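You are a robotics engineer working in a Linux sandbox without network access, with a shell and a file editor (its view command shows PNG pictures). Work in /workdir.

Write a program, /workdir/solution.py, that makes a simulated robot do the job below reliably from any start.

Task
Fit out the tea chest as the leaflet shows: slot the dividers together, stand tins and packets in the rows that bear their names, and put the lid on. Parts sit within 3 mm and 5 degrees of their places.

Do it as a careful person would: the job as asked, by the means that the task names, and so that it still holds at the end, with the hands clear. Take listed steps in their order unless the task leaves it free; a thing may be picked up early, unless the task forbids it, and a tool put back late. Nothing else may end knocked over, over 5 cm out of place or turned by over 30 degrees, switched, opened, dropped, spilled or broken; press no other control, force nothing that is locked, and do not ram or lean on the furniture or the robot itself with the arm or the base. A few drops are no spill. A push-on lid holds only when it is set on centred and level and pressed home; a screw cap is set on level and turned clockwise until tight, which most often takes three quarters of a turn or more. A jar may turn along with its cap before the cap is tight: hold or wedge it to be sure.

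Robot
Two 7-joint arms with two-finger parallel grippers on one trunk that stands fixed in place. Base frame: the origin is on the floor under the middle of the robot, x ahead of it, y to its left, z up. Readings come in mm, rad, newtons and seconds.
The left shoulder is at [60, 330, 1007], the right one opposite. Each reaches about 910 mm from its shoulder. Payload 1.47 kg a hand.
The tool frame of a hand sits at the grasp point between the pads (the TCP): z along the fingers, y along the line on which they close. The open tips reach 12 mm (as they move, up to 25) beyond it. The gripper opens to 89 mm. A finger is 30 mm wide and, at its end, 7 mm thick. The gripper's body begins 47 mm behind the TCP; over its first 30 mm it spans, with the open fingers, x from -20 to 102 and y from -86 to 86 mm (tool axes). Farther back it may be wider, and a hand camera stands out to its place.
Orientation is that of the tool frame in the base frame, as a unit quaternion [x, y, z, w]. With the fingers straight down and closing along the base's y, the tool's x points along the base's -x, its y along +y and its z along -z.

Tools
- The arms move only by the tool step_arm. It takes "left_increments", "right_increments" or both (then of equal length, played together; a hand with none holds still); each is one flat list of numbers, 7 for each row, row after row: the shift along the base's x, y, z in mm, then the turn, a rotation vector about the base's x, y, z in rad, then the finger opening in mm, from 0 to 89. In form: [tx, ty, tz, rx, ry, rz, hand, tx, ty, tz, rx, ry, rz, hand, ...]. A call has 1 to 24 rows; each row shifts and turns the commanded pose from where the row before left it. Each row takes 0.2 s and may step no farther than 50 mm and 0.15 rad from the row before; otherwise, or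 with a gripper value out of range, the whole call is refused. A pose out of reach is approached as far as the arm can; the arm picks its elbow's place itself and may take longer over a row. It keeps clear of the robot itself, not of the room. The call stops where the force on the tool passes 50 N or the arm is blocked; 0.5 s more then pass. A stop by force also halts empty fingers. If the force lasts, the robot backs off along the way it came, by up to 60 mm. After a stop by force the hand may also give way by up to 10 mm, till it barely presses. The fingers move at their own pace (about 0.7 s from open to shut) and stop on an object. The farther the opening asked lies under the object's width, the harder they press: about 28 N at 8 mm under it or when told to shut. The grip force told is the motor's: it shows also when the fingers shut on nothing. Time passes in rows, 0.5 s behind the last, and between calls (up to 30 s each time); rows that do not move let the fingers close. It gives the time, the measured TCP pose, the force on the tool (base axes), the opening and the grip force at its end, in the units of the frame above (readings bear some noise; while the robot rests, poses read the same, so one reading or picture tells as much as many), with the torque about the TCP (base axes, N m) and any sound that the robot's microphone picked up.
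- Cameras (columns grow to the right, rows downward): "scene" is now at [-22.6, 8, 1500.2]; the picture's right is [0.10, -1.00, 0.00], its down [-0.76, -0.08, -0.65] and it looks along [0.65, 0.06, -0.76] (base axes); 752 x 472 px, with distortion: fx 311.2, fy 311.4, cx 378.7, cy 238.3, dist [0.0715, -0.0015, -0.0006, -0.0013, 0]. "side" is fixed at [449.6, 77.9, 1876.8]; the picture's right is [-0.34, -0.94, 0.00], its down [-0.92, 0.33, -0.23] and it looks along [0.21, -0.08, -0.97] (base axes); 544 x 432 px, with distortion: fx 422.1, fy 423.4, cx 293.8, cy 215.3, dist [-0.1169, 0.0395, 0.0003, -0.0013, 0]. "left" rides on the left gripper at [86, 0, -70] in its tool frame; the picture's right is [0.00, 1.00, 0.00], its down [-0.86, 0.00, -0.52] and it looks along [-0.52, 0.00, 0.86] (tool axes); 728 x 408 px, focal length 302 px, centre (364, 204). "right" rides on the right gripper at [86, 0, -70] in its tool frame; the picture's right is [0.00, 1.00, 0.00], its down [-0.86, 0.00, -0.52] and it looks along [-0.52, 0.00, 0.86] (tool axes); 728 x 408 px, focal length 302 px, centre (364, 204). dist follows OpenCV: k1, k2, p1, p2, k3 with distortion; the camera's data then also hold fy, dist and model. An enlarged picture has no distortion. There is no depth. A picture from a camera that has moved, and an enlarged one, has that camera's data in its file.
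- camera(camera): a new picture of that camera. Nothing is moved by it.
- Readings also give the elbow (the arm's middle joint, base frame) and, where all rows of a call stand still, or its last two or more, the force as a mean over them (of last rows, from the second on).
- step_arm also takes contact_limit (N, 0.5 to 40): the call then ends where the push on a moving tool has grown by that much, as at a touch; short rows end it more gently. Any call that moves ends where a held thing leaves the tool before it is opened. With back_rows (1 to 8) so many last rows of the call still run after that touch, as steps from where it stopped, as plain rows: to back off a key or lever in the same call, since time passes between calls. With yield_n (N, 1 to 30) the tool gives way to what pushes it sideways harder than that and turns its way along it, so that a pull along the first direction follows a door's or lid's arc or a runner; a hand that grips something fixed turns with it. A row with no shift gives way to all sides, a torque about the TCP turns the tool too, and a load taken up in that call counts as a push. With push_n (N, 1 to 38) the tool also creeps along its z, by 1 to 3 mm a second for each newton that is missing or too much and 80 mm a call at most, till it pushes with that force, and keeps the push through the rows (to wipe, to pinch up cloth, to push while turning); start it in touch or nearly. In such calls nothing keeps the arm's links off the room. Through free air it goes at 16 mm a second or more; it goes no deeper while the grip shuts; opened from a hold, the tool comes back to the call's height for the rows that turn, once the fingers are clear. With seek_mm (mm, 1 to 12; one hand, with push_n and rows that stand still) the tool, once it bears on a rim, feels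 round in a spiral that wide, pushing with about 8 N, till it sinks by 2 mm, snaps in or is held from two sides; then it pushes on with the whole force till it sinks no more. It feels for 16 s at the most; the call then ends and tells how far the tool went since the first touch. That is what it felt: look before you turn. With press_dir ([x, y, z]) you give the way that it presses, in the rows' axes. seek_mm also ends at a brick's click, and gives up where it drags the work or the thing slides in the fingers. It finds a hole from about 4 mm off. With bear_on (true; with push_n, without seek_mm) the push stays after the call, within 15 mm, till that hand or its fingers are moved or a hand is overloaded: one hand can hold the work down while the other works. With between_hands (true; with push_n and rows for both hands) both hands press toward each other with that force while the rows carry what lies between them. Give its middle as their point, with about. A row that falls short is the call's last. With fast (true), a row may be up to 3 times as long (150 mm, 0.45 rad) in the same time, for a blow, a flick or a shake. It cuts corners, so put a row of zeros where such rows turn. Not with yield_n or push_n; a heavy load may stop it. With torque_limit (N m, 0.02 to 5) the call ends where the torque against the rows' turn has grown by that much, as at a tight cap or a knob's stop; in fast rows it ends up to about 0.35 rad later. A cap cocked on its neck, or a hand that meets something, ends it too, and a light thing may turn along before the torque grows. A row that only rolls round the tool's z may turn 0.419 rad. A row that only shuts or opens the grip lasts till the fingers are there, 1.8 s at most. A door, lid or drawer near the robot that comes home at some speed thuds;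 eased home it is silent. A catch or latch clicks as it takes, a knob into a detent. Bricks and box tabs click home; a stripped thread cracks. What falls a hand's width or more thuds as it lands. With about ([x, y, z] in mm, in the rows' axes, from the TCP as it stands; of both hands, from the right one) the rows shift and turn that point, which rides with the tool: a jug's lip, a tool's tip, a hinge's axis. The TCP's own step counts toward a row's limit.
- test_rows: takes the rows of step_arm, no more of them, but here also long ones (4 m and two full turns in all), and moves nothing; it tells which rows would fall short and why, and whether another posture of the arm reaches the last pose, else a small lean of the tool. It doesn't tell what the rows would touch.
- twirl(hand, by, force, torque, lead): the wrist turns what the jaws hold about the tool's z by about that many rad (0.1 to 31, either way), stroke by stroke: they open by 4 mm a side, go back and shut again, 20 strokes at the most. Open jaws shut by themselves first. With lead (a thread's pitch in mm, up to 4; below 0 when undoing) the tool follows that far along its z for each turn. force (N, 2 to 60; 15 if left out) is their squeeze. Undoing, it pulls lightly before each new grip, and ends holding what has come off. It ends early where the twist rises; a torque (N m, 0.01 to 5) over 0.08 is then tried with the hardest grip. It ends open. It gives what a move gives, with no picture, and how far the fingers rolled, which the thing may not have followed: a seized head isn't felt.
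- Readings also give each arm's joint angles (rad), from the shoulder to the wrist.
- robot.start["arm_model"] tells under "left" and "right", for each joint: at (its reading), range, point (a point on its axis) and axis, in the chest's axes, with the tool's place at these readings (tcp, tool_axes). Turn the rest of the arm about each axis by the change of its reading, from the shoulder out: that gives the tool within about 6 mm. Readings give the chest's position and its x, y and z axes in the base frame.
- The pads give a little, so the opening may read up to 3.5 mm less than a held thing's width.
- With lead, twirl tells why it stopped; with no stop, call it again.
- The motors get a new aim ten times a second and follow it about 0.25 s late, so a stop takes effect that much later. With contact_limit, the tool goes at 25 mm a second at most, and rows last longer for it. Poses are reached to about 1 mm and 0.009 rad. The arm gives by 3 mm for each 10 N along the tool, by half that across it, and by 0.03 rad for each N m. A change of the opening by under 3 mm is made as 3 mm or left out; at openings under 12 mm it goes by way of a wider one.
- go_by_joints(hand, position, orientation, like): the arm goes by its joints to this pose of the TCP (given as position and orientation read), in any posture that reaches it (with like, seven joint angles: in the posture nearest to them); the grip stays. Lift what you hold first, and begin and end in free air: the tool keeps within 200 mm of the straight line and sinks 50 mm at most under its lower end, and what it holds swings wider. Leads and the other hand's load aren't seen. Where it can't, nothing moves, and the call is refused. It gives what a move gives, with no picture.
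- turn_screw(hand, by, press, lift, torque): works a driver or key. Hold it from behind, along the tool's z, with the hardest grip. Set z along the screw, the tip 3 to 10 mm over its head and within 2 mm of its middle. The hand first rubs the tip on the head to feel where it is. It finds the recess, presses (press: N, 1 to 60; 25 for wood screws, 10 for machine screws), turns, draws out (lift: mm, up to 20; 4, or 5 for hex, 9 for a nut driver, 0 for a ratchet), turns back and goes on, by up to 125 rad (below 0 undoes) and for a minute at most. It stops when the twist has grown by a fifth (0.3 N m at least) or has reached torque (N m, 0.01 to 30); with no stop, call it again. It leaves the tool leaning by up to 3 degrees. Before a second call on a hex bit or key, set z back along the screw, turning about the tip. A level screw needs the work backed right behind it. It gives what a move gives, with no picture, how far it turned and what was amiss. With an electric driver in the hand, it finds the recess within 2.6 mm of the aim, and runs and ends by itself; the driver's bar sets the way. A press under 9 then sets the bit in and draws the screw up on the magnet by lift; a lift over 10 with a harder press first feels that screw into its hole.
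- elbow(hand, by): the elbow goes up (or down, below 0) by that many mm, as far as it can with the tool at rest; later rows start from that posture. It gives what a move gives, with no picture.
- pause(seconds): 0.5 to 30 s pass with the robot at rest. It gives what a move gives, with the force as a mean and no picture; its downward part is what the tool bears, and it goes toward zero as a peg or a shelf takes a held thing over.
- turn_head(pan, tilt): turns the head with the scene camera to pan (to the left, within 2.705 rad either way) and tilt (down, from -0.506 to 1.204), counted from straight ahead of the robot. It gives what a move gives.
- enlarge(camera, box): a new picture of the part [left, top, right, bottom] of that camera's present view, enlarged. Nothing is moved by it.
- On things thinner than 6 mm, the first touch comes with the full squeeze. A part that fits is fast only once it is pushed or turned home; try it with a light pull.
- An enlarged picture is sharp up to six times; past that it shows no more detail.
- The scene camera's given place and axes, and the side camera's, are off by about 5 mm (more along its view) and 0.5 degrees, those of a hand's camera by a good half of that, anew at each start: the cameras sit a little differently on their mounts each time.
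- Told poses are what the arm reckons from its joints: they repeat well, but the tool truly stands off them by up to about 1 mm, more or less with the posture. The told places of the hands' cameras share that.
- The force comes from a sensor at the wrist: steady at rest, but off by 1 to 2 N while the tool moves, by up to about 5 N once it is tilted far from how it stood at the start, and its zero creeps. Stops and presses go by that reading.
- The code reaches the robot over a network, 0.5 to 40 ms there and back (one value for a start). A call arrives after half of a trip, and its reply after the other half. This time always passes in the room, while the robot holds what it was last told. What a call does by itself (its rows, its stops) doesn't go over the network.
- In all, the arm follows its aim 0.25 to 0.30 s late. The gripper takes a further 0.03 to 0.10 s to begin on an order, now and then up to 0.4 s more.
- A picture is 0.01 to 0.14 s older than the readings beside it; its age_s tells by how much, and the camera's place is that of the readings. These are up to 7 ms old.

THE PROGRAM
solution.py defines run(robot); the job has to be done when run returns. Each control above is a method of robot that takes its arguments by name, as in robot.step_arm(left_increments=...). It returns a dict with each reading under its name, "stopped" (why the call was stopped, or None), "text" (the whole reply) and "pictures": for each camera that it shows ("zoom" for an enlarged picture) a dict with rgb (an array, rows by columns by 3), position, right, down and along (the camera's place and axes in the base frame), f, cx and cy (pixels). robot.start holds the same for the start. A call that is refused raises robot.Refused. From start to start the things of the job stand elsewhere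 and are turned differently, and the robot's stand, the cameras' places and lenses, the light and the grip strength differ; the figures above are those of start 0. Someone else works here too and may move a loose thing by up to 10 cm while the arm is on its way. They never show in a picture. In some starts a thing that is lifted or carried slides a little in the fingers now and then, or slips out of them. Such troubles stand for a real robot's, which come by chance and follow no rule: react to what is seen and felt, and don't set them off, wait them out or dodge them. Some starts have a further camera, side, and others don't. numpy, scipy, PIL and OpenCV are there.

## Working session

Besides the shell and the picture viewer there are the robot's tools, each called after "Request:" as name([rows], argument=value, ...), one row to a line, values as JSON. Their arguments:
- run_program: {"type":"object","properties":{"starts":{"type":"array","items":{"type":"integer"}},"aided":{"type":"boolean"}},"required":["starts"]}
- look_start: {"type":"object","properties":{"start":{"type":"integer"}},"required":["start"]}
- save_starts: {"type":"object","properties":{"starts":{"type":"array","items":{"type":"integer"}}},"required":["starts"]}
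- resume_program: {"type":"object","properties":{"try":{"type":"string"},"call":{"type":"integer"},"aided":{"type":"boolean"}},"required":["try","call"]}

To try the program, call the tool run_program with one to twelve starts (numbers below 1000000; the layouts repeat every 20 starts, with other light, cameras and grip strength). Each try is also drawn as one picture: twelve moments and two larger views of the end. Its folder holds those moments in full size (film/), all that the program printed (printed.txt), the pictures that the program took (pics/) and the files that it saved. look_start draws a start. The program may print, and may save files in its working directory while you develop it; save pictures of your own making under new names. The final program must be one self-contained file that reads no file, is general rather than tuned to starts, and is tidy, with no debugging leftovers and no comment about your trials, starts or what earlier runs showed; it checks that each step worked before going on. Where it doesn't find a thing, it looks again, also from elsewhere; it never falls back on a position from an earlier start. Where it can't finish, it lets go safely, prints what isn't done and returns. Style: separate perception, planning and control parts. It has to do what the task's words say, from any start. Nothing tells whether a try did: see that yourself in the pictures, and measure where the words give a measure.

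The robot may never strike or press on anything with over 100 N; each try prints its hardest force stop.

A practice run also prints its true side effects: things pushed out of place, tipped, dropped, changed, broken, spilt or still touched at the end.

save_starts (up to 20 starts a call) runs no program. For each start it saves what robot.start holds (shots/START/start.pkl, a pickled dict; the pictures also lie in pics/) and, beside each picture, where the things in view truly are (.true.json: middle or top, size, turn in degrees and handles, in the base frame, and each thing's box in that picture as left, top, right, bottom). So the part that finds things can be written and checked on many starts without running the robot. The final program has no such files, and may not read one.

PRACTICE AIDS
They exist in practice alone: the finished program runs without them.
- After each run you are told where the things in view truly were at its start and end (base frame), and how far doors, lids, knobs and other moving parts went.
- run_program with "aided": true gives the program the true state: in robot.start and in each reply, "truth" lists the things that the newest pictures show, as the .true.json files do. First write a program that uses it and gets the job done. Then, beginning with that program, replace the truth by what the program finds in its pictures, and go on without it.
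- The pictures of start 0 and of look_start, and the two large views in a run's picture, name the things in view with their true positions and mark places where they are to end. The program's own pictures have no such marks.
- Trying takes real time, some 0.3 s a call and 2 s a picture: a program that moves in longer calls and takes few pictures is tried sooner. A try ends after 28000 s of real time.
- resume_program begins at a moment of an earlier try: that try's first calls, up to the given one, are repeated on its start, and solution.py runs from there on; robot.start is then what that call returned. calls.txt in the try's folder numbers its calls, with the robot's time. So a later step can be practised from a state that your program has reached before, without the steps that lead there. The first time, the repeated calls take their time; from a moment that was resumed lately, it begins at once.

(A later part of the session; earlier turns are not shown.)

```bash
cd /workdir; cat src/70_skills.py src/80_job.py
```

```text
# ======================================================================================
# Skills: taking, carrying and placing
# ======================================================================================

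class Hands:
    def __init__(self, rig, lookout):
        self.rig, self.lookout, self.world = rig, lookout, lookout.world

    def travel(self, arm, end):
        """Go up, across and down to a pose, clear of all things."""
        points, margin, pace = hand_points(round(max(arm.aim, arm.opening))), 14, 45
        if arm.load:
            points = np.concatenate([points, arm.in_hand(arm.load.shape.points[:500])])
            margin, pace = 9 + 6 * (arm.load.shape is LONG), 25
        things, margin = self.world.besides(arm.load), margin + 16 * bool(self.world.missing())
        arm.move(*way_over(arm.side, arm.pose, end, points, things, self.world.table, margin), pace=pace)

    def park(self, arm):
        """Lift a hand clear of everything and take it home."""
        if length(arm.pose.p - arm.home.p) > 5:
            height = arm.pose.p[2] - self.world.table - 25 * bool(arm.load)
            clear = arm.pose + max(0, 90 - height) * Z
            way = Z + 0.5 * unit((SHOULDER[arm.side] - clear.p) * (1, 1, 0))
            arm.move(clear, clear + max(0, 180 - max(height, 90)) * way)
            arm.swing(arm.home)

    def post(self, arm):
        """Where a hand's camera sees the chest from the side."""
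        sign = SIDES[arm.side]
        return Pose(self.world.chest.pose.p + (-30, 290 * sign, 190), tool_axes(90 * sign, -20))

    def at_post(self, arm):
        return length(arm.pose.p - self.post(arm).p) < 15

    def post_helper(self, arm):
        helper = self.rig.other(arm)
        if not self.at_post(helper):
            helper.aim = 88.0
            self.travel(helper, self.post(helper))
        return helper

    def approach(self, plan):
        """Hover over a thing and look at it. Tells whether the plan still fits."""
        arm, planned = self.rig.arms[plan.side], plan.tool
        other = self.rig.other(arm)
        if not other.load and not (plan.thing.shape in DIVIDERS and self.at_post(other)):
            self.park(other)
        arm.aim = float(plan.opening)
        self.world.misses.append(planned)
        self.travel(arm, plan.vantage)
        self.lookout.look_at(arm, plan.thing)
        self.world.misses.pop()
        return length(plan.tool.p - planned.p) < 3 and length(planned.turn_to(plan.tool)) < 5 * DEG

    def take(self, plan):
        """Close the fingers on a thing. Gives the arm."""
        arm, thing, tool = self.rig.arms[plan.side], plan.thing, plan.tool
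        arm.width, arm.origin = plan.grasp.width, thing.pose
        arm.settle(plan.vantage, 1)
        if not arm.move(tool, pace=5, touch=7):
            arm.settle(tool, 1)
            arm.tare()
            arm.grip(arm.width - 14)
            if -3.5 < arm.opening - arm.width < (2.5 if thing.shape in GOODS else 6):
                arm.take(thing, (arm.pose.inverse() @ tool) @ plan.grasp.holding.inverse())
                return arm
            arm.grip(plan.opening)
        self.world.misses.append(tool)
        arm.move(plan.vantage, pace=12)
        raise Trouble(f"the fingers missed the {thing.shape.name}")

    def hand_over(self, giver, goal, places):
        """Pass a divider to the other hand. Gives the transfer that takes it on to a place."""
        thing = giver.load
        self.lookout.look_at(giver, thing)
        giver.take(thing, giver.pose.inverse() @ thing.pose)
        self.travel(giver, giver.tool_for(goal))
        for _ in range(3):
            plan = plan_placing(self.world, [thing], places, [self.rig.other(giver).side])
            if not plan:
                raise Trouble(f"the other hand can't take the {thing.shape.name}")
            if self.approach(plan):
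                break
        self.take(plan)
        giver.load = None
        giver.grip(giver.width + 16)
        giver.move(giver.pose + -35 * giver.pose.z, pace=12)
        return plan

    def clamp(self, plan):
        """Press a divider end to end between the shut hands."""
        thing, arms = plan.thing, self.rig.arms.values()
        for arm in arms:
            tool, arm.aim = thing.pose @ plan.clamp[arm.side], 0.0
            self.travel(arm, hover_over(thing, tool, 0))
            arm.settle(hover_over(thing, tool, 0), 1)
            if arm.move(tool, pace=5, touch=7) and length(arm.pose.p - tool.p) > 3:
                raise Trouble(f"the fingers met something at the {thing.shape.name}")
            arm.settle(tool, 2)
            arm.tare()
        for _ in range(14):
            if min(arm.force @ arm.pose.x for arm in arms) > 6:
                return
            for arm in arms:
                arm.nudge(-1.2 * arm.pose.x * (arm.force @ arm.pose.x < 9))
        raise Trouble(f"the hands missed the {thing.shape.name}")

    def haul(self, plan):
        """Carry a divider between both hands, and lay it at its goal."""
        thing, arms = plan.thing, self.rig.arms.values()
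        self.clamp(plan)
        holds = {arm: thing.pose.inverse() @ arm.pose for arm in arms}
        raised = [pose + (self.world.table + HAUL - pose.p[2]) * Z for pose in (thing.pose, plan.goal)]
        for end, rows in zip((*raised, plan.goal), (8, 22, 8)):
            way = [thing.pose.toward(end, share) for share in np.arange(1, rows + 1) / rows]
            self.rig.move_both({arm: [pose @ holds[arm] for pose in way] for arm in arms})
            thing.pose = end
            if min(arm.force @ arm.pose.x for arm in arms) < 2:
                raise Trouble(f"the {thing.shape.name} slipped out from between the hands")
        self.rig.move_both({arm: [arm.pose + 12 * arm.pose.x] for arm in arms})
        for arm in arms:
            arm.lead = np.zeros(3)

    def draw_out(self, arm):
        """Draw a divider out of its holders, giving way to them."""
        start = arm.pose.p[2]
        for _ in range(16):
            self.feel(arm, (1.5 if arm.force[2] < -1.5 else 4) * Z)
            if arm.pose.p[2] - start > 13:
                return
            if arm.force[2] < -14:
                break
        arm.nudge(-arm.lead)
        self.leave(arm, 20)
        raise Trouble("the divider is stuck")

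    def stand(self, arm, place, goal):
        """Stand a tin or packet in its cell."""
        thing = arm.load
        self.travel(arm, arm.tool_for(goal) + 38 * Z)
        self.lookout.measure_load(arm)
        seat = place.nearest_goal(self.world.chest, goal)
        target = arm.tool_for(seat)
        arm.move(target + 34 * Z, pace=12)
        if arm.move(target + 5 * Z, pace=5, touch=6):
            raise Trouble(f"something is in the way of the {thing.shape.name}")
        arm.settle(target + 5 * Z, 2)
        arm.move(target + -3 * Z, pace=2, touch=4)
        self.leave(arm, arm.width + 7)
        thing.pose = seat
        self.lookout.check_placed(arm, thing)

    def leave(self, arm, opening):
        thing = arm.load
        arm.let_go(opening)
        arm.move(hover_over(thing, arm.pose, round(opening)) + 4 * Z, pace=12)

    @staticmethod
    def feel(arm, shift=(0, 0, 0), turning=(0, 0, 0), lean=(0, 0, 0)):
        """A small step that also gives way sideways, till the tool leans with the given force."""
        push = (arm.force + lean) * (1, 1, 0)
        give = np.clip(0.4 * (push - np.clip(push, -0.4, 0.4)), -1.2, 1.2)
        arm.nudge(shift + give, turning, rows=1 + int(length(shift) / 2))

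    def enter(self, arm, seat):
        """Get both ends of a divider inside the walls: dip one, lay it to its wall, then level."""
        half_length, _, half_height = arm.load.shape.half
        out = seat.x * (np.sign(arm.pose.x @ seat.x) or 1)
        corner = seat.p + half_length * out - half_height * Z
        tilt, dip = 9.5 / (2 * half_length) * np.cross(Z, out), 5.0
        entry = arm.tool_for(seat.turned(tilt, corner) + ((RIM - FLOOR - dip) * Z - 1.6 * out))
        arm.move(entry + (dip + 5) * Z, pace=8)
        arm.settle(entry + (dip + 5) * Z)
        arm.tare()
        for _ in range(3):
            arm.nudge(-(dip + 5) / 3 * Z, rows=2)
            if arm.force[2] > 2:
                return False
        lean = 2.0 * out
        for _ in range(10):
            if arm.force @ out < -1.2:
                break
            self.feel(arm, lean=lean)
        touch = corner + (RIM - FLOOR) * Z
        for _ in range(4):
            self.feel(arm, arm.pose.turned(-tilt / 4, touch).p - arm.pose.p, -tilt / 4, lean)
            for _ in range(3):
                if arm.force @ out < -0.8 and arm.force[2] < 2:
                    break
                self.feel(arm, lean=1.5 * lean)
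        arm.nudge(0.5 * (arm.force @ out) * out - 0.5 * out)
        return True

    def push_home(self, arm, seat):
        """Lower a divider to its seat, working it to and fro where its slots catch."""
        sweeps = itertools.chain(*([side * 3.5 * seat.x] * 4 for side in (-1, 1, -1, 1)))
        for _ in range(45):
            height, push = arm.load.pose.p[2] - seat.p[2], arm.force[2]
            if height < 5 and push > 8:
                return True
            if height < 5 or push < 3.5:
                self.feel(arm, -np.clip(3 - 0.4 * push, 1.2, 3) * Z)
                continue
            lean = next(sweeps, None)
            if lean is None:
                return False
            self.feel(arm, 0.3 * (push - 4.5) * Z, lean=lean * -np.sign(arm.pose.x @ seat.x))
        return False

    def slot_in(self, arm, place, goal):
        """Slot a divider into the chest."""
        thing, helper = arm.load, self.post_helper(arm)
        self.travel(arm, arm.tool_for(goal) + 46 * Z)
        for _ in range(4):
            self.lookout.measure_load(arm, helper)
            seat = place.nearest_goal(self.world.chest, goal)
            if self.enter(arm, seat) and self.push_home(arm, seat):
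                self.leave(arm, 20)
                thing.pose = seat
                self.lookout.check_placed(arm, thing, helper)
                return
            arm.move(arm.pose + (seat.p[2] + 46 - thing.pose.p[2]) * Z, pace=6)
        raise Trouble(f"the {thing.shape.name} does not go in")

    def cover(self, arm, place, goal):
        """Put the lid on and press it home."""
        thing, helper = arm.load, self.post_helper(arm)
        self.travel(arm, arm.tool_for(goal) + 56 * Z)
        for _ in range(4):
            for height in (30, 24):
                self.lookout.measure_load(arm, helper)
                seat = place.nearest_goal(self.world.chest, goal)
                target = arm.tool_for(seat)
                arm.move(target + max(thing.pose.p[2] - seat.p[2], height) * Z, target + height * Z, pace=8)
            arm.settle(target + height * Z)
            arm.tare()
            for _ in range(20):
                self.feel(arm, -(3 if arm.force[2] < 3 else 2) * Z)
                if arm.force[2] > 14:
                    break
            if thing.pose.p[2] - seat.p[2] < 2.5:
                self.leave(arm, 54)
                thing.pose = seat
                self.lookout.check_lid(arm, thing, helper)
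                return
            arm.move(arm.pose + (seat.p[2] + 32 - thing.pose.p[2]) * Z, pace=6)
        raise Trouble("the lid does not go on")

    def put_down(self, arm, goal=None):
        """Set the held thing down gently at a pose, or else right below the hand."""
        if goal:
            if arm.bent_back and arm.load.shape in GOODS:
                self.park(arm)
            self.travel(arm, arm.tool_for(goal) + 14 * Z)
        arm.touch_down(arm.load.corners[:, 2].min() - self.world.table + 8)
        self.leave(arm, arm.width + 8)

# ======================================================================================
# The job
# ======================================================================================

# The share of the allowed error up to which a part is left be, by the attempts at its place.
GOOD_ENOUGH = (0.65, 0.72, 0.8, 0.9, 1.0)
MOST_STEPS = 100
MOST_TROUBLES = 10              # in a row
MOST_DETOURS = 6                # before things that stand ready go ahead of fallen ones


class Job:
    def __init__(self, robot):
        self.rig = Rig(robot)
        self.lookout = Lookout(self.rig)
        self.world = self.hands = None
        self.places = []
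        self.detours = 0                # how often a thing was set down on its way
        self.in_doubt = []              # the things at which a step has not come to its end

    def occupant(self, place):
        allowed = GOOD_ENOUGH[min(place.attempts, len(GOOD_ENOUGH) - 1)]
        return next((thing for thing in self.world.of_kind(place.shape)
                     if not thing.held and place.misfit(self.world.chest, thing) < allowed), None)

    def due_places(self):
        """The open places of the leaflet's first unfinished step."""
        places = [place for place in self.places if not self.occupant(place)]
        return [place for place in places
                if place.shape is places[0].shape or {place.shape, places[0].shape} <= set(GOODS)]

    def loose_things(self):
        """The things that the due places are waiting for."""
        placed, wanted = [self.occupant(place) for place in self.places], [p.shape for p in self.due_places()]
        return [thing for thing in self.world.things if thing.shape in wanted and thing not in placed]

    def note_seated(self):
        for place in self.places:
            thing = self.occupant(place)
            if thing and thing.shape in DIVIDERS:
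                thing.pose, thing.seated = place.nearest_goal(self.world.chest, thing.pose), True

    def begin(self):
        for arm in self.rig.arms.values():
            arm.swing(arm.home)
        self.lookout.begin()
        self.world, self.hands = self.lookout.world, Hands(self.rig, self.lookout)
        self.places = leaflet(self.world.rows)
        self.lookout.survey(first=True)
        self.world.note_layout()

    def clear_hands(self):
        """Empty the hands and take them out of the way. Dividers can't go back into their holders."""
        for arm in sorted(self.rig.arms.values(), key=lambda arm: bool(arm.load)):
            if arm.load:
                origin, arm.origin = arm.origin, None
                self.hands.put_down(arm, None if arm.load.shape in DIVIDERS else origin)
            self.hands.park(arm)

    def step_back(self):
        self.clear_hands()
        while self.in_doubt:
            self.world.forget(self.in_doubt.pop())
        self.lookout.survey()

    def transfers(self):
        """Plans, or None for each that fails: first for what lies in the chest or on other things.

        The rest goes in the leaflet's order, but a fallen thing that is hemmed in waits for more room.
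        """
        world, places = self.world, self.due_places()
        loose = sorted(self.loose_things(), key=lambda thing: -thing.pose.p[2])
        ready = [thing for thing in loose if not world.astray(thing)]
        urgent = [thing for thing in loose if world.in_chest(thing) or thing.pose.p[2] > world.table + 34]
        rest = [thing for thing in loose if thing not in urgent]

        def plan_for(thing):
            at_once = thing.shape is not LID and plan_placing(world, [thing], places)
            return at_once or plan_rescue(world, thing)

        yield from map(plan_for, urgent)
        yield from (plan_making_room(world, thing) for thing in urgent if self.detours < 2 * MOST_DETOURS)
        for shape, own in itertools.groupby(places, lambda place: place.shape):
            yield from (plan_placing(world, ready, [place]) for place in own)
            if self.detours < MOST_DETOURS:
                yield from (plan_for(thing) for thing in rest if thing.shape is shape)
        yield from map(plan_for, rest)

    def next_transfer(self):
        plan = next(filter(None, self.transfers()), None)
        if not plan:
            self.in_doubt = self.loose_things()
            raise Trouble(f"no {self.due_places()[0].shape.name} is at hand")
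        return plan

    def advance(self):
        """Choose a thing, make sure of it from near by, and move it."""
        for tries_left in (3, 2, 1, 0):
            plan = self.next_transfer()
            self.in_doubt, was_loose = [plan.thing], plan.thing in self.loose_things()
            fits = self.hands.approach(plan)
            if was_loose and plan.thing not in self.loose_things():
                break
            if fits or not tries_left:
                self.world.misses.append(plan.tool)     # it counts as one till the move has worked
                self.carry_out(plan)
                self.world.misses.pop()
                break
        self.in_doubt = []

    def carry_out(self, plan):
        if isinstance(plan, Haul):
            self.hands.haul(plan)
            self.step_back()
            return
        thing, arm = plan.thing, self.hands.take(plan)
        if thing.shape in DIVIDERS:
            self.hands.draw_out(arm)
            if not plan.place:
                plan = self.hands.hand_over(arm, plan.goal, self.due_places())
        if plan.place:
            skill = (self.hands.stand if thing.shape in GOODS else
                     self.hands.slot_in if thing.shape in DIVIDERS else self.hands.cover)
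            skill(self.rig.arms[plan.side], plan.place, plan.goal)
            plan.place.attempts += 1
        else:
            self.detours += 1
            self.hands.put_down(arm, plan.goal)
            thing.pose = plan.goal
            self.lookout.look_at(arm, thing)
            self.hands.park(arm)

    def work(self):
        """Step by step, with a look at everything after each trouble and before the lid goes on."""
        self.begin()
        surveyed, troubled, troubles = True, False, 0
        for _ in range(MOST_STEPS):
            self.note_seated()
            due = self.due_places()
            if not (due or troubled) or troubles >= MOST_TROUBLES:
                break
            try:
                if troubled or (due[0].shape is LID and not surveyed):
                    self.step_back()
                    surveyed, troubled = True, False
                else:
                    surveyed = False
                    self.advance()
                    troubles = 0
            except Trouble as trouble:
                print(f"Looking again: {trouble}.")
                troubled, troubles = True, troubles + 1
        self.clear_hands()


def run(robot):
    job = Job(robot)
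    try:
        job.work()
    except Trouble as trouble:
        print(f"Stopped: {trouble}.")
    left = [place.shape.name for place in job.places if not job.occupant(place)]
    if job.places and not left:
        print("The tea chest is fitted out.")
    else:
        print(f"Not in place: {', '.join(left) or 'any of the parts'}.")
```

```bash
cd /workdir; cat dev/e6.py; cat dev/shim.py | head -80; cat sm; cat ev; ./mkd 0.4 0 0 12
```

```text
# ---- experiment: let things go in mid carry ----
_CHANCE = dict(goods=PG, divider=PD, lid=PL); _rnd = []; _drops = {}
_travel = Hands.travel
def _dropping_travel(self, arm, end):
    if not _rnd: _rnd.append(np.random.default_rng(int(abs(self.rig.mounts['scene'].value[0]) * 1e4)))
    rnd = _rnd[0]; t = arm.load
    kind = t and ('goods' if t.shape in GOODS else 'divider' if t.shape in DIVIDERS else 'lid')
    if t and _drops.get(kind, 0) < dict(goods=7, divider=3, lid=2)[kind] and length(end.p - arm.pose.p) > 120 and rnd.random() < _CHANCE[kind]:
        _drops[kind] = _drops.get(kind, 0) + 1
        send = arm.send
        def cut(steps, touch=None):
            del arm.send
            k = min(int(rnd.uniform(4, max(5, min(len(steps), LATE)))), len(steps) - 1, 21)
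            rows = [float(v) for i, s in enumerate(steps[:k + 2]) for v in (*s, arm.aim if i < k else arm.width + 14)]
            self.rig.call('step_arm', **{arm.side + '_increments': rows}); arm.aim = arm.width + 14.
            arm.forget_load(); _P('DROPPED', t.shape.name, 'row', k, 'of', len(steps), arm.pose.p)
            raise Trouble('dropped on purpose')
        arm.send = cut
    _travel(self, arm, end)
Hands.travel = _dropping_travel

# ---- development shim: records every call and reply ----
import pickle as _pk, time as _tm, traceback as _tb
np.set_printoptions(precision=1, suppress=True, linewidth=220)
_out = None; _rec = None; _job = None
def _P(*a):
    if _out: print(f'[{len(_rec.log) - 1}]', *a, file=_out, flush=True)
class _Rec:
    def __init__(s, robot):
        s._r = robot; s.start = robot.start; s.Refused = robot.Refused; s.log = [('start', {}, {k: v for k, v in robot.start.items() if k != 'pictures'})]; s.truth = robot.start.get('truth'); s.t = 0
    def __getattr__(s, name):
        f = getattr(s._r, name)
        def call(**kw):
            try: r = f(**kw)
            except s.Refused as e:
                s.log.append((name, kw, 'REFUSED ' + str(e))); _P('REFUSED', name, e); raise
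            s.truth = r.get('truth', s.truth); s.t = r.get('time_s', s.t)
            q = dict(r)
            if q.get('pictures'):
                q['pictures'] = {k: dict(v, rgb=None) for k, v in q['pictures'].items()}
            if _job and _job.lookout.world:
                w = _job.lookout.world
                q['state'] = dict(things=[(t.shape.name, t.pose.p.copy(), t.pose.R.copy(), t.held, t.seated) for t in w.things], mounts={k: m.value.copy() for k, m in _job.rig.mounts.items()}, table=w.table, gains={k: m.gains.tolist() for k, m in _job.rig.mounts.items()}, homes=[(t.shape.name, t.pose.p.tolist(), t.pose.R.tolist()) for t in w.homes])
            s.log.append((name, kw, q)); return r
        return call
def _truth(thing):
    c = [t for t in _rec.truth or [] if t['name'] == thing.shape.name]
    if not c: return ''
    t = min(c, key=lambda t: length(t['centre'] - thing.pose.p))
    return f"| true-est {t['centre'] - thing.pose.p} yaw {t['yaw']} tilt {t['tilt']}" if length(t['centre'] - thing.pose.p) < 60 else '| no truth near'
def _pp(p):
    return f'{p.p} yaw {heading(p.x) / DEG:.1f} up {np.arcsin(np.clip(p.z[:2], -1, 1)) / DEG}' + ('' if p.z[2] > .7 else f' Z {p.z[2]:.2f}')
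def _wrap(cls, name, before=None, after=None):
    if not hasattr(cls, name): return
    raw = cls.__dict__[name]; static = isinstance(raw, staticmethod); f = raw.__func__ if static else raw
    def g(*a, **k):
        if before: before(*a, **k)
        try: r = f(*a, **k)
        except Trouble as e:
            if not getattr(e, 'told', 0): e.told = 1; _P('TROUBLE', e)
            raise
        if after: after(r, *a, **k)
        return r
    setattr(cls, name, staticmethod(g) if static else g)
_wrap(World, 'track', after=lambda r, w, views, guess, *a, **k: _P(f'  track {guess.thing.shape.name[:6]} n{len(views)} {r:.2f} {_pp(guess.thing.pose)} d {guess.value[:3]} {guess.value[3:] / DEG}', _truth(guess.thing)))
_wrap(World, 'calibrate', after=lambda r, w, views: _P('calibrate', len(r), _pp(w.chest.pose), [(v.mount.value[:3], v.mount.value[3:] * 1e3) for v in views[::2]]))
_wrap(Arm, 'send', after=lambda r, arm, steps, *a, **k: _P(f'    {arm.side[0]} t{_rec.t:.0f} n{len(steps)} {np.sum(steps, 0)[:3]} -> {arm.pose.p} F {arm.force} op {arm.opening}', 'TOUCH' * bool(r), (f'load {_pp(arm.load.pose)} {_truth(arm.load)}') if arm.load else ''))
_wrap(Job, 'next_transfer', after=lambda r, j: _P('PLAN', r.thing.shape.name, _pp(r.thing.pose), r.side, f'cost {r.cost:.0f} w {r.grasp.width} op {r.opening} toolz {r.tool.z * 100} ->', 'place' if r.place else 'rescue', _pp(r.goal), f'cpu {_tm.process_time():.0f}'))
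_wrap(Job, 'carry_out', after=lambda r, j, plan: _P('FILLED', plan.thing.shape.name, 'misfit', round(min(place.misfit(j.world.chest, plan.thing) for place in j.places if place.shape is plan.thing.shape), 2)))
_wrap(World, 'find', before=lambda w, *a, **k: setattr(w, '_n', len(w.things)), after=lambda r, w, views, shape, any_way_up: [_P('FOUND', t.shape.name, _pp(t.pose), _truth(t)) for t in w.things[w._n:] if any_way_up])
for _n in ('enter', 'push_home', 'approach', 'put_down'):
    _wrap(Hands, _n, after=lambda r, *a, _n=_n, **k: _P(_n, r))
_wrap(Lookout, 'survey', before=lambda *a, **k: _P('SURVEY'), after=lambda r, l, *a, **k: _P('SURVEYED missing', [s.name for s in l.world.missing()], f'cpu {_tm.process_time():.0f}'))
def _setjob(r, j, robot):
    global _job; _job = j
_wrap(Job, '__init__', after=_setjob)
_RESUME = None
def _resume(job):
    st, readings = _RESUME; shapes = {s.name: s for s in (CHEST, HOLDER, *KIT)}; things = []
    for n, p, R, held, seated in st['things']:
        things.append(Thing(shapes[n], Pose(p, R))); things[-1].seated = seated
    w = World(things[0]); w.things = things; w.table = st['table']; w.rows = GOODS; w.homes = [Thing(shapes[n], Pose(p, R)) for n, p, R in st['homes']]
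    for k, m in job.rig.mounts.items(): m.value = np.array(st['mounts'][k]); m.gains = np.float32(st['gains'].get(k, (1, 1, 1)))
    job.lookout.world = job.world = w; job.hands = Hands(job.rig, job.lookout); job.places = leaflet(w.rows)
    job.rig.turn_head(0.0, 0.8)
    for place in job.places[:5]:
        t = job.occupant(place)
        if t: t.pose, t.seated = place.nearest_goal(w.chest, t.pose), True
    if _THEN: exec(_THEN, globals(), locals())
_run = run
def run(robot):
    global _out, _rec
    _rec = _Rec(robot)
    if _RESUME: _rec.start = {**_RESUME[1], **robot.start}; Job.begin = _resume
    _out = open('notes.txt', 'w')
    try: _run(_rec)
    except BaseException: print(_tb.format_exc()[-1500:])
    finally:
        _pk.dump(_rec.log, open('log.pkl', 'wb')); print('calls', len(_rec.log), 'pics', sum(l[0] in ('camera', 'enlarge') for l in _rec.log), 'cpu', round(_tm.process_time()), 'sim', _rec.t)
#!/bin/bash
# sm RUN : the main events of a run
grep -E "PLAN|TROUBLE|DROPPED|FOUND|FILLED|False|put_down|missing \['" $(ls -d /workdir/runs/$1* | awk "{print length, \$0}" | sort -n | head -1 | cut -d" " -f2)/notes.txt | grep -v "on purpose" | sed 's/true-est//; s/  */ /g; s/\[ /[/g; s/ cpu [0-9]*//; s/\.[0-9]\([] ]\)/\1/g; s/\.\([] ]\)/\1/g; s/ divider//; s/ up \[[^]]*\]//g' | cut -c1-150
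#!/bin/bash
# ev RUN [lines after]: events round the troubles
grep -E "PLAN|DROPPED|TROUBLE|FOUND|FILLED|SURVEYED|REFUSED" $(ls -d /workdir/runs/$1* | awk "{print length, \$0}" | sort -n | head -1 | cut -d" " -f2)/notes.txt | grep -v "on purpose" | grep -v "missing \[\]" | sed 's/true-est//; s/  */ /g; s/\[ /[/g; s/ cpu [0-9]*//; s/\.[0-9]\([] ]\)/\1/g; s/\.\([] ]\)/\1/g' | cut -c1-190 | awk -v n=${2:-4} '/DROPPED|TROUBLE|FOUND|rescue|missing/{p=n} p>0{print; p--}'
2426 solution.py
```

```bash
cd /workdir; cat dev/t28.py
```

```text
# offline: things fallen into cells - is there a plan?
exec(open('/workdir/dev/t1.py').read())
np.set_printoptions(precision=0)
log=load('026_start124'); st=next(l[2]['state'] for l in log if 'state' in l[2] and sum(t[4] for t in l[2]['state']['things'])==5)
rnd=np.random.default_rng(int(sys.argv[1])); res={}
for trial in range(int(sys.argv[2])):
    W,m=restore(st); n=int(rnd.integers(12)); places=leaflet(W.rows)[5:17]; goods=[t for s in GOODS for t in W.of_kind(s)]
    for t,p in zip(goods[:n],places): t.pose=p.pose(W.chest)
    t=goods[n]; cell=places[int(rnd.integers(n,12))].pose(W.chest); k=int(rnd.integers(4)); R0=turn(k*np.pi/2*Z)
    tilted=rnd.random()<.5; h=t.shape.half
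    if tilted: a=rnd.uniform(45,58)*DEG; off=6*np.array([0,-1,0]); z=h[0]*np.sin(a)+h[2]*np.cos(a)
    else: a=np.pi/2; off=np.array([rnd.uniform(-1,1)*(29.5-h[0]),rnd.uniform(-1,1)*(29.5-h[2]),0]); z=h[0]
    t.pose=Pose(np.r_[(cell.p+R0@off)[:2],W.table+FLOOR+z],R0@turn(a*X))
    t0=time.time(); plan=plan_righting(W,t); s=''
    if not plan: plan=plan_making_room(W,t); s='ROOM' if plan else 'NONE'
    print(n,t.shape.name[:4],cell.p[:2],'k',k,'tilted' if tilted else 'lying',s,plan and f'{plan.side} c{plan.cost:.0f} w{plan.grasp.width} op{plan.opening} tip {plan.tool(hand_points(round(plan.grasp.width)))[:,2].min()-W.table:.0f}',f'{time.time()-t0:.0f}s',flush=True)
```

Request:
run_program(starts=[135,139,141,143,144,145], aided=true)

```text
start 135: the program ran to its end; ended at 1321 s after 804 calls; force stops 0; side effects: none; picture: runs/029_start135/film.png
truly, at the start (base frame, mm): milk tin middle [769.0, -160.0, 752.0], turned -90.0 degrees; milk tin middle [684.0, -312.0, 752.0], turned -90.0 degrees; milk tin middle [599.0, -160.0, 752.0], turned -90.0 degrees; cocoa tin middle [769.0, -236.0, 754.0], turned -90.0 degrees; cocoa tin middle [684.0, -388.0, 754.0], turned -90.0 degrees; cocoa tin middle [599.0, -236.0, 754.0], turned -90.0 degrees; tea packet middle [769.0, -312.0, 753.0], turned -90.0 degrees; tea packet middle [684.0, -160.0, 753.0], turned -90.0 degrees; tea packet middle [599.0, -312.0, 753.0], turned -90.0 degrees; sugar packet middle [769.0, -388.0, 753.0], turned -90.0 degrees; sugar packet middle [684.0, -236.0, 753.0], turned -90.0 degrees; sugar packet middle [599.0, -388.0, 753.0], turned -90.0 degrees; long divider middle [819.0, 40.0, 742.0], turned -90.0 degrees; long divider middle [859.0, 40.0, 742.0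], turned -90.0 degrees; short divider middle [558.0, 345.0, 742.0], turned -90.0 degrees; short divider middle [594.0, 345.0, 742.0], turned -90.0 degrees
truly, at the end (base frame, mm): milk tin middle [737.0, 139.0, 760.0], turned -89.0 degrees; milk tin middle [671.0, 139.0, 760.0], turned -89.0 degrees; milk tin middle [605.0, 139.0, 760.0], turned -90.0 degrees; cocoa tin middle [737.0, 72.0, 762.0], turned -89.0 degrees; cocoa tin middle [604.0, 73.0, 762.0], turned -90.0 degrees; cocoa tin middle [671.0, 73.0, 762.0], turned -91.0 degrees; tea packet middle [736.0, 7.0, 761.0], turned -90.0 degrees; tea packet middle [605.0, 5.0, 761.0], turned -90.0 degrees; tea packet middle [670.0, 7.0, 761.0], turned -90.0 degrees; sugar packet middle [604.0, -59.0, 761.0], turned -91.0 degrees; sugar packet middle [736.0, -59.0, 761.0], turned -90.0 degrees; sugar packet middle [671.0, -59.0, 761.0], turned -90.0 degrees; long divider middle [637.0, 39.0, 750.0], turned -90.0 degrees; long divider middle [703.0, 39.0, 750.0], turned -90.0 degrees; short divider middle [670.0, 39.0, 750.0], turned 179.0 degrees; short divider middle [670.0, -27.0, 750.0], turned -179.0 degrees
Looking again: the milk tin slipped out of the fingers.
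Looking again: dropped on purpose.
Looking again: dropped on purpose.
Looking again: dropped on purpose.
Looking again: dropped on purpose.
Looking again: the cocoa tin slipped out of the fingers.
Looking again: dropped on purpose.
Looking again: dropped on purpose.
Looking again: dropped on purpose.
The tea chest is fitted out.
calls 805 pics 201 cpu 389 sim 1321.1

start 139: the program ran to its end; ended at 1115 s after 728 calls; force stops 0; side effects: none; picture: runs/029_start139/film.png
truly, at the start (base frame, mm): milk tin middle [769.0, -160.0, 752.0], turned -90.0 degrees; milk tin middle [684.0, -312.0, 752.0], turned -90.0 degrees; milk tin middle [599.0, -160.0, 752.0], turned -90.0 degrees; cocoa tin middle [769.0, -236.0, 754.0], turned -90.0 degrees; cocoa tin middle [684.0, -388.0, 754.0], turned -90.0 degrees; cocoa tin middle [599.0, -236.0, 754.0], turned -90.0 degrees; tea packet middle [769.0, -312.0, 753.0], turned -90.0 degrees; tea packet middle [684.0, -160.0, 753.0], turned -90.0 degrees; tea packet middle [599.0, -312.0, 753.0], turned -90.0 degrees; sugar packet middle [769.0, -388.0, 753.0], turned -90.0 degrees; sugar packet middle [684.0, -236.0, 753.0], turned -90.0 degrees; sugar packet middle [599.0, -388.0, 753.0], turned -90.0 degrees; long divider middle [819.0, 40.0, 742.0], turned -90.0 degrees; long divider middle [859.0, 40.0, 742.0], turned -90.0 degrees; short divider middle [558.0, 345.0, 742.0], turned -90.0 degrees; short divider middle [594.0, 345.0, 742.0], turned -90.0 degrees
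truly, at the end (base frame, mm): milk tin middle [671.0, 139.0, 760.0], turned -90.0 degrees; milk tin middle [604.0, 139.0, 760.0], turned -90.0 degrees; milk tin middle [736.0, 138.0, 760.0], turned -91.0 degrees; cocoa tin middle [737.0, 73.0, 762.0], turned -90.0 degrees; cocoa tin middle [605.0, 73.0, 762.0], turned -91.0 degrees; cocoa tin middle [669.0, 73.0, 762.0], turned -91.0 degrees; tea packet middle [604.0, 7.0, 761.0], turned -90.0 degrees; tea packet middle [736.0, 7.0, 761.0], turned -90.0 degrees; tea packet middle [669.0, 8.0, 761.0], turned -90.0 degrees; sugar packet middle [603.0, -59.0, 761.0], turned -90.0 degrees; sugar packet middle [736.0, -59.0, 761.0], turned -90.0 degrees; sugar packet middle [670.0, -61.0, 761.0], turned -90.0 degrees; long divider middle [637.0, 40.0, 750.0], turned -90.0 degrees; long divider middle [703.0, 39.0, 750.0], turned -90.0 degrees; short divider middle [669.0, 39.0, 750.0], turned -180.0 degrees; short divider middle [670.0, -27.0, 750.0], turned -180.0 degrees
Looking again: dropped on purpose.
Looking again: dropped on purpose.
Looking again: dropped on purpose.
Looking again: dropped on purpose.
Looking again: the cocoa tin is not where it was.
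Looking again: dropped on purpose.
Looking again: dropped on purpose.
Looking again: dropped on purpose.
The tea chest is fitted out.
calls 729 pics 189 cpu 312 sim 1115.0

start 141: the program ran to its end; ended at 1096 s after 738 calls; force stops 0; side effects: none; picture: runs/029_start141/film.png
truly, at the start (base frame, mm): milk tin middle [769.0, -160.0, 752.0], turned -90.0 degrees; milk tin middle [684.0, -312.0, 752.0], turned -90.0 degrees; milk tin middle [599.0, -160.0, 752.0], turned -90.0 degrees; cocoa tin middle [769.0, -236.0, 754.0], turned -90.0 degrees; cocoa tin middle [684.0, -388.0, 754.0], turned -90.0 degrees; cocoa tin middle [599.0, -236.0, 754.0], turned -90.0 degrees; tea packet middle [769.0, -312.0, 753.0], turned -90.0 degrees; tea packet middle [684.0, -160.0, 753.0], turned -90.0 degrees; tea packet middle [599.0, -312.0, 753.0], turned -90.0 degrees; sugar packet middle [769.0, -388.0, 753.0], turned -90.0 degrees; sugar packet middle [684.0, -236.0, 753.0], turned -90.0 degrees; sugar packet middle [599.0, -388.0, 753.0], turned -90.0 degrees; long divider middle [819.0, 40.0, 742.0], turned -90.0 degrees; long divider middle [859.0, 40.0, 742.0], turned -90.0 degrees; short divider middle [558.0, 345.0, 742.0], turned -90.0 degrees; short divider middle [594.0, 345.0, 742.0], turned -90.0 degrees
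truly, at the end (base frame, mm): milk tin middle [604.0, 139.0, 760.0], turned -90.0 degrees; milk tin middle [670.0, 139.0, 760.0], turned -89.0 degrees; milk tin middle [736.0, 139.0, 760.0], turned -90.0 degrees; cocoa tin middle [604.0, 74.0, 762.0], turned -90.0 degrees; cocoa tin middle [669.0, 73.0, 762.0], turned -91.0 degrees; cocoa tin middle [736.0, 73.0, 762.0], turned -89.0 degrees; tea packet middle [604.0, 7.0, 761.0], turned -90.0 degrees; tea packet middle [737.0, 7.0, 761.0], turned -90.0 degrees; tea packet middle [670.0, 6.0, 761.0], turned -90.0 degrees; sugar packet middle [603.0, -59.0, 761.0], turned -90.0 degrees; sugar packet middle [736.0, -59.0, 761.0], turned -90.0 degrees; sugar packet middle [670.0, -59.0, 761.0], turned -90.0 degrees; long divider middle [636.0, 40.0, 750.0], turned -90.0 degrees; long divider middle [703.0, 40.0, 750.0], turned -90.0 degrees; short divider middle [670.0, 40.0, 750.0], turned 180.0 degrees; short divider middle [669.0, -26.0, 750.0], turned -180.0 degrees
Looking again: dropped on purpose.
Looking again: dropped on purpose.
Looking again: dropped on purpose.
Looking again: dropped on purpose.
Looking again: dropped on purpose.
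Looking again: dropped on purpose.
Looking again: the cocoa tin is not where it was.
Looking again: dropped on purpose.
The tea chest is fitted out.
calls 739 pics 186 cpu 250 sim 1095.5

start 143: the program ran to its end; ended at 1212 s after 777 calls; force stops 0; side effects: none; picture: runs/029_start143/film.png
truly, at the start (base frame, mm): milk tin middle [769.0, -160.0, 752.0], turned -90.0 degrees; milk tin middle [684.0, -312.0, 752.0], turned -90.0 degrees; milk tin middle [599.0, -160.0, 752.0], turned -90.0 degrees; cocoa tin middle [769.0, -236.0, 754.0], turned -90.0 degrees; cocoa tin middle [684.0, -388.0, 754.0], turned -90.0 degrees; cocoa tin middle [599.0, -236.0, 754.0], turned -90.0 degrees; tea packet middle [769.0, -312.0, 753.0], turned -90.0 degrees; tea packet middle [684.0, -160.0, 753.0], turned -90.0 degrees; tea packet middle [599.0, -312.0, 753.0], turned -90.0 degrees; sugar packet middle [769.0, -388.0, 753.0], turned -90.0 degrees; sugar packet middle [684.0, -236.0, 753.0], turned -90.0 degrees; sugar packet middle [599.0, -388.0, 753.0], turned -90.0 degrees; long divider middle [819.0, 40.0, 742.0], turned -90.0 degrees; long divider middle [859.0, 40.0, 742.0], turned -90.0 degrees; short divider middle [558.0, 345.0, 742.0], turned -90.0 degrees; short divider middle [594.0, 345.0, 742.0], turned -90.0 degrees
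truly, at the end (base frame, mm): milk tin middle [737.0, 138.0, 760.0], turned -89.0 degrees; milk tin middle [670.0, 138.0, 760.0], turned -90.0 degrees; milk tin middle [605.0, 139.0, 760.0], turned -91.0 degrees; cocoa tin middle [736.0, 73.0, 762.0], turned -90.0 degrees; cocoa tin middle [604.0, 73.0, 762.0], turned -90.0 degrees; cocoa tin middle [670.0, 73.0, 762.0], turned -90.0 degrees; tea packet middle [669.0, 6.0, 761.0], turned -90.0 degrees; tea packet middle [737.0, 7.0, 761.0], turned -90.0 degrees; tea packet middle [605.0, 7.0, 761.0], turned -90.0 degrees; sugar packet middle [604.0, -59.0, 761.0], turned -90.0 degrees; sugar packet middle [735.0, -58.0, 761.0], turned -90.0 degrees; sugar packet middle [670.0, -59.0, 761.0], turned -90.0 degrees; long divider middle [637.0, 39.0, 750.0], turned -90.0 degrees; long divider middle [703.0, 39.0, 750.0], turned -90.0 degrees; short divider middle [670.0, 39.0, 750.0], turned 180.0 degrees; short divider middle [670.0, -26.0, 750.0], turned -179.0 degrees
Looking again: the short divider slipped out of the fingers.
Looking again: dropped on purpose.
Looking again: dropped on purpose.
Looking again: dropped on purpose.
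Looking again: dropped on purpose.
Looking again: dropped on purpose.
Looking again: dropped on purpose.
Looking again: dropped on purpose.
The tea chest is fitted out.
calls 778 pics 193 cpu 329 sim 1211.8

start 144: the program ran to its end; ended at 1742 s after 1016 calls; force stops 0; side effects: tea lid is still touched; picture: runs/029_start144/film.png
truly, at the start (base frame, mm): milk tin middle [769.0, -160.0, 752.0], turned -90.0 degrees; milk tin middle [684.0, -312.0, 752.0], turned -90.0 degrees; milk tin middle [599.0, -160.0, 752.0], turned -90.0 degrees; cocoa tin middle [769.0, -236.0, 754.0], turned -90.0 degrees; cocoa tin middle [684.0, -388.0, 754.0], turned -90.0 degrees; cocoa tin middle [599.0, -236.0, 754.0], turned -90.0 degrees; tea packet middle [769.0, -312.0, 753.0], turned -90.0 degrees; tea packet middle [684.0, -160.0, 753.0], turned -90.0 degrees; tea packet middle [599.0, -312.0, 753.0], turned -90.0 degrees; sugar packet middle [769.0, -388.0, 753.0], turned -90.0 degrees; sugar packet middle [684.0, -236.0, 753.0], turned -90.0 degrees; sugar packet middle [599.0, -388.0, 753.0], turned -90.0 degrees; long divider middle [819.0, 40.0, 742.0], turned -90.0 degrees; long divider middle [859.0, 40.0, 742.0], turned -90.0 degrees; short divider middle [558.0, 345.0, 742.0], turned -90.0 degrees; short divider middle [594.0, 345.0, 742.0], turned -90.0 degrees
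truly, at the end (base frame, mm): milk tin middle [769.0, 219.0, 760.0], turned -87.0 degrees; milk tin middle [697.0, 220.0, 760.0], turned -89.0 degrees; milk tin middle [629.0, 222.0, 760.0], turned -90.0 degrees; cocoa tin middle [632.0, 156.0, 762.0], turned -90.0 degrees; cocoa tin middle [699.0, 156.0, 762.0], turned -90.0 degrees; cocoa tin middle [765.0, 154.0, 762.0], turned -90.0 degrees; tea packet middle [698.0, 89.0, 761.0], turned -90.0 degrees; tea packet middle [763.0, 91.0, 761.0], turned -90.0 degrees; tea packet middle [632.0, 90.0, 761.0], turned -90.0 degrees; sugar packet middle [764.0, 24.0, 761.0], turned -90.0 degrees; sugar packet middle [698.0, 23.0, 761.0], turned -90.0 degrees; sugar packet middle [631.0, 24.0, 761.0], turned -90.0 degrees; long divider middle [665.0, 122.0, 750.0], turned -90.0 degrees; long divider middle [731.0, 122.0, 750.0], turned -90.0 degrees; short divider middle [698.0, 122.0, 750.0], turned -180.0 degrees; short divider middle [697.0, 56.0, 750.0], turned -180.0 degrees
Looking again: the milk tin slipped out of the fingers.
Looking again: dropped on purpose.
Looking again: dropped on purpose.
Looking again: dropped on purpose.
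Looking again: dropped on purpose.
Looking again: dropped on purpose.
Looking again: dropped on purpose.
Looking again: dropped on purpose.
Looking again: the cocoa tin is not where it was.
Looking again: the sugar packet slipped out of the fingers.
Looking again: the left arm fell short.
Looking again: the left arm fell short.
Looking again: the left arm fell short.
Looking again: the left arm fell short.
Looking again: the left arm fell short.
Looking again: the left arm fell short.
Looking again: the left arm fell short.
Looking again: the left arm fell short.
Looking again: the left arm fell short.
Looking again: the left arm fell short.
Stopped: the left arm fell short.
Not in place: lid.
calls 1017 pics 278 cpu 576 sim 1742.3

start 145: the program ran to its end; ended at 1311 s after 966 calls; force stops 0; side effects: tea cocoa on the floor; picture: runs/029_start145/film.png
truly, at the start (base frame, mm): milk tin middle [769.0, -160.0, 752.0], turned -90.0 degrees; milk tin middle [684.0, -312.0, 752.0], turned -90.0 degrees; milk tin middle [599.0, -160.0, 752.0], turned -90.0 degrees; cocoa tin middle [769.0, -236.0, 754.0], turned -90.0 degrees; cocoa tin middle [684.0, -388.0, 754.0], turned -90.0 degrees; cocoa tin middle [599.0, -236.0, 754.0], turned -90.0 degrees; tea packet middle [769.0, -312.0, 753.0], turned -90.0 degrees; tea packet middle [684.0, -160.0, 753.0], turned -90.0 degrees; tea packet middle [599.0, -312.0, 753.0], turned -90.0 degrees; sugar packet middle [769.0, -388.0, 753.0], turned -90.0 degrees; sugar packet middle [684.0, -236.0, 753.0], turned -90.0 degrees; sugar packet middle [599.0, -388.0, 753.0], turned -90.0 degrees; long divider middle [819.0, 40.0, 742.0], turned -90.0 degrees; long divider middle [859.0, 40.0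, 742.0], turned -90.0 degrees; short divider middle [558.0, 345.0, 742.0], turned -90.0 degrees; short divider middle [594.0, 345.0, 742.0], turned -90.0 degrees
truly, at the end (base frame, mm): milk tin middle [670.0, 139.0, 760.0], turned -90.0 degrees; milk tin middle [603.0, 138.0, 760.0], turned -90.0 degrees; milk tin middle [735.0, 139.0, 760.0], turned -90.0 degrees; cocoa tin middle [669.0, 73.0, 762.0], turned -90.0 degrees; cocoa tin middle [1261.0, -1893.0, 23.0], turned 129.0 degrees; cocoa tin middle [736.0, 72.0, 762.0], turned -90.0 degrees; tea packet middle [604.0, 6.0, 761.0], turned -90.0 degrees; tea packet middle [736.0, 6.0, 761.0], turned -90.0 degrees; tea packet middle [669.0, 7.0, 761.0], turned -90.0 degrees; sugar packet middle [603.0, -59.0, 761.0], turned -90.0 degrees; sugar packet middle [735.0, -59.0, 761.0], turned -90.0 degrees; sugar packet middle [669.0, -59.0, 761.0], turned -90.0 degrees; long divider middle [636.0, 40.0, 750.0], turned -90.0 degrees; long divider middle [702.0, 40.0, 750.0], turned -90.0 degrees; short divider middle [670.0, 39.0, 750.0], turned -180.0 degrees; short divider middle [670.0, -27.0, 750.0], turned -180.0 degrees
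Looking again: dropped on purpose.
Looking again: dropped on purpose.
Looking again: dropped on purpose.
Looking again: dropped on purpose.
Looking again: the cocoa tin slipped out of the fingers.
Looking again: dropped on purpose.
Looking again: dropped on purpose.
Looking again: dropped on purpose.
Looking again: no cocoa tin is at hand.
Looking again: no cocoa tin is at hand.
Looking again: no cocoa tin is at hand.
Looking again: no cocoa tin is at hand.
Looking again: no cocoa tin is at hand.
Looking again: no cocoa tin is at hand.
Looking again: no cocoa tin is at hand.
Looking again: no cocoa tin is at hand.
Looking again: no cocoa tin is at hand.
Looking again: no cocoa tin is at hand.
Not in place: cocoa tin, lid.
calls 967 pics 326 cpu 358 sim 1309.7
```

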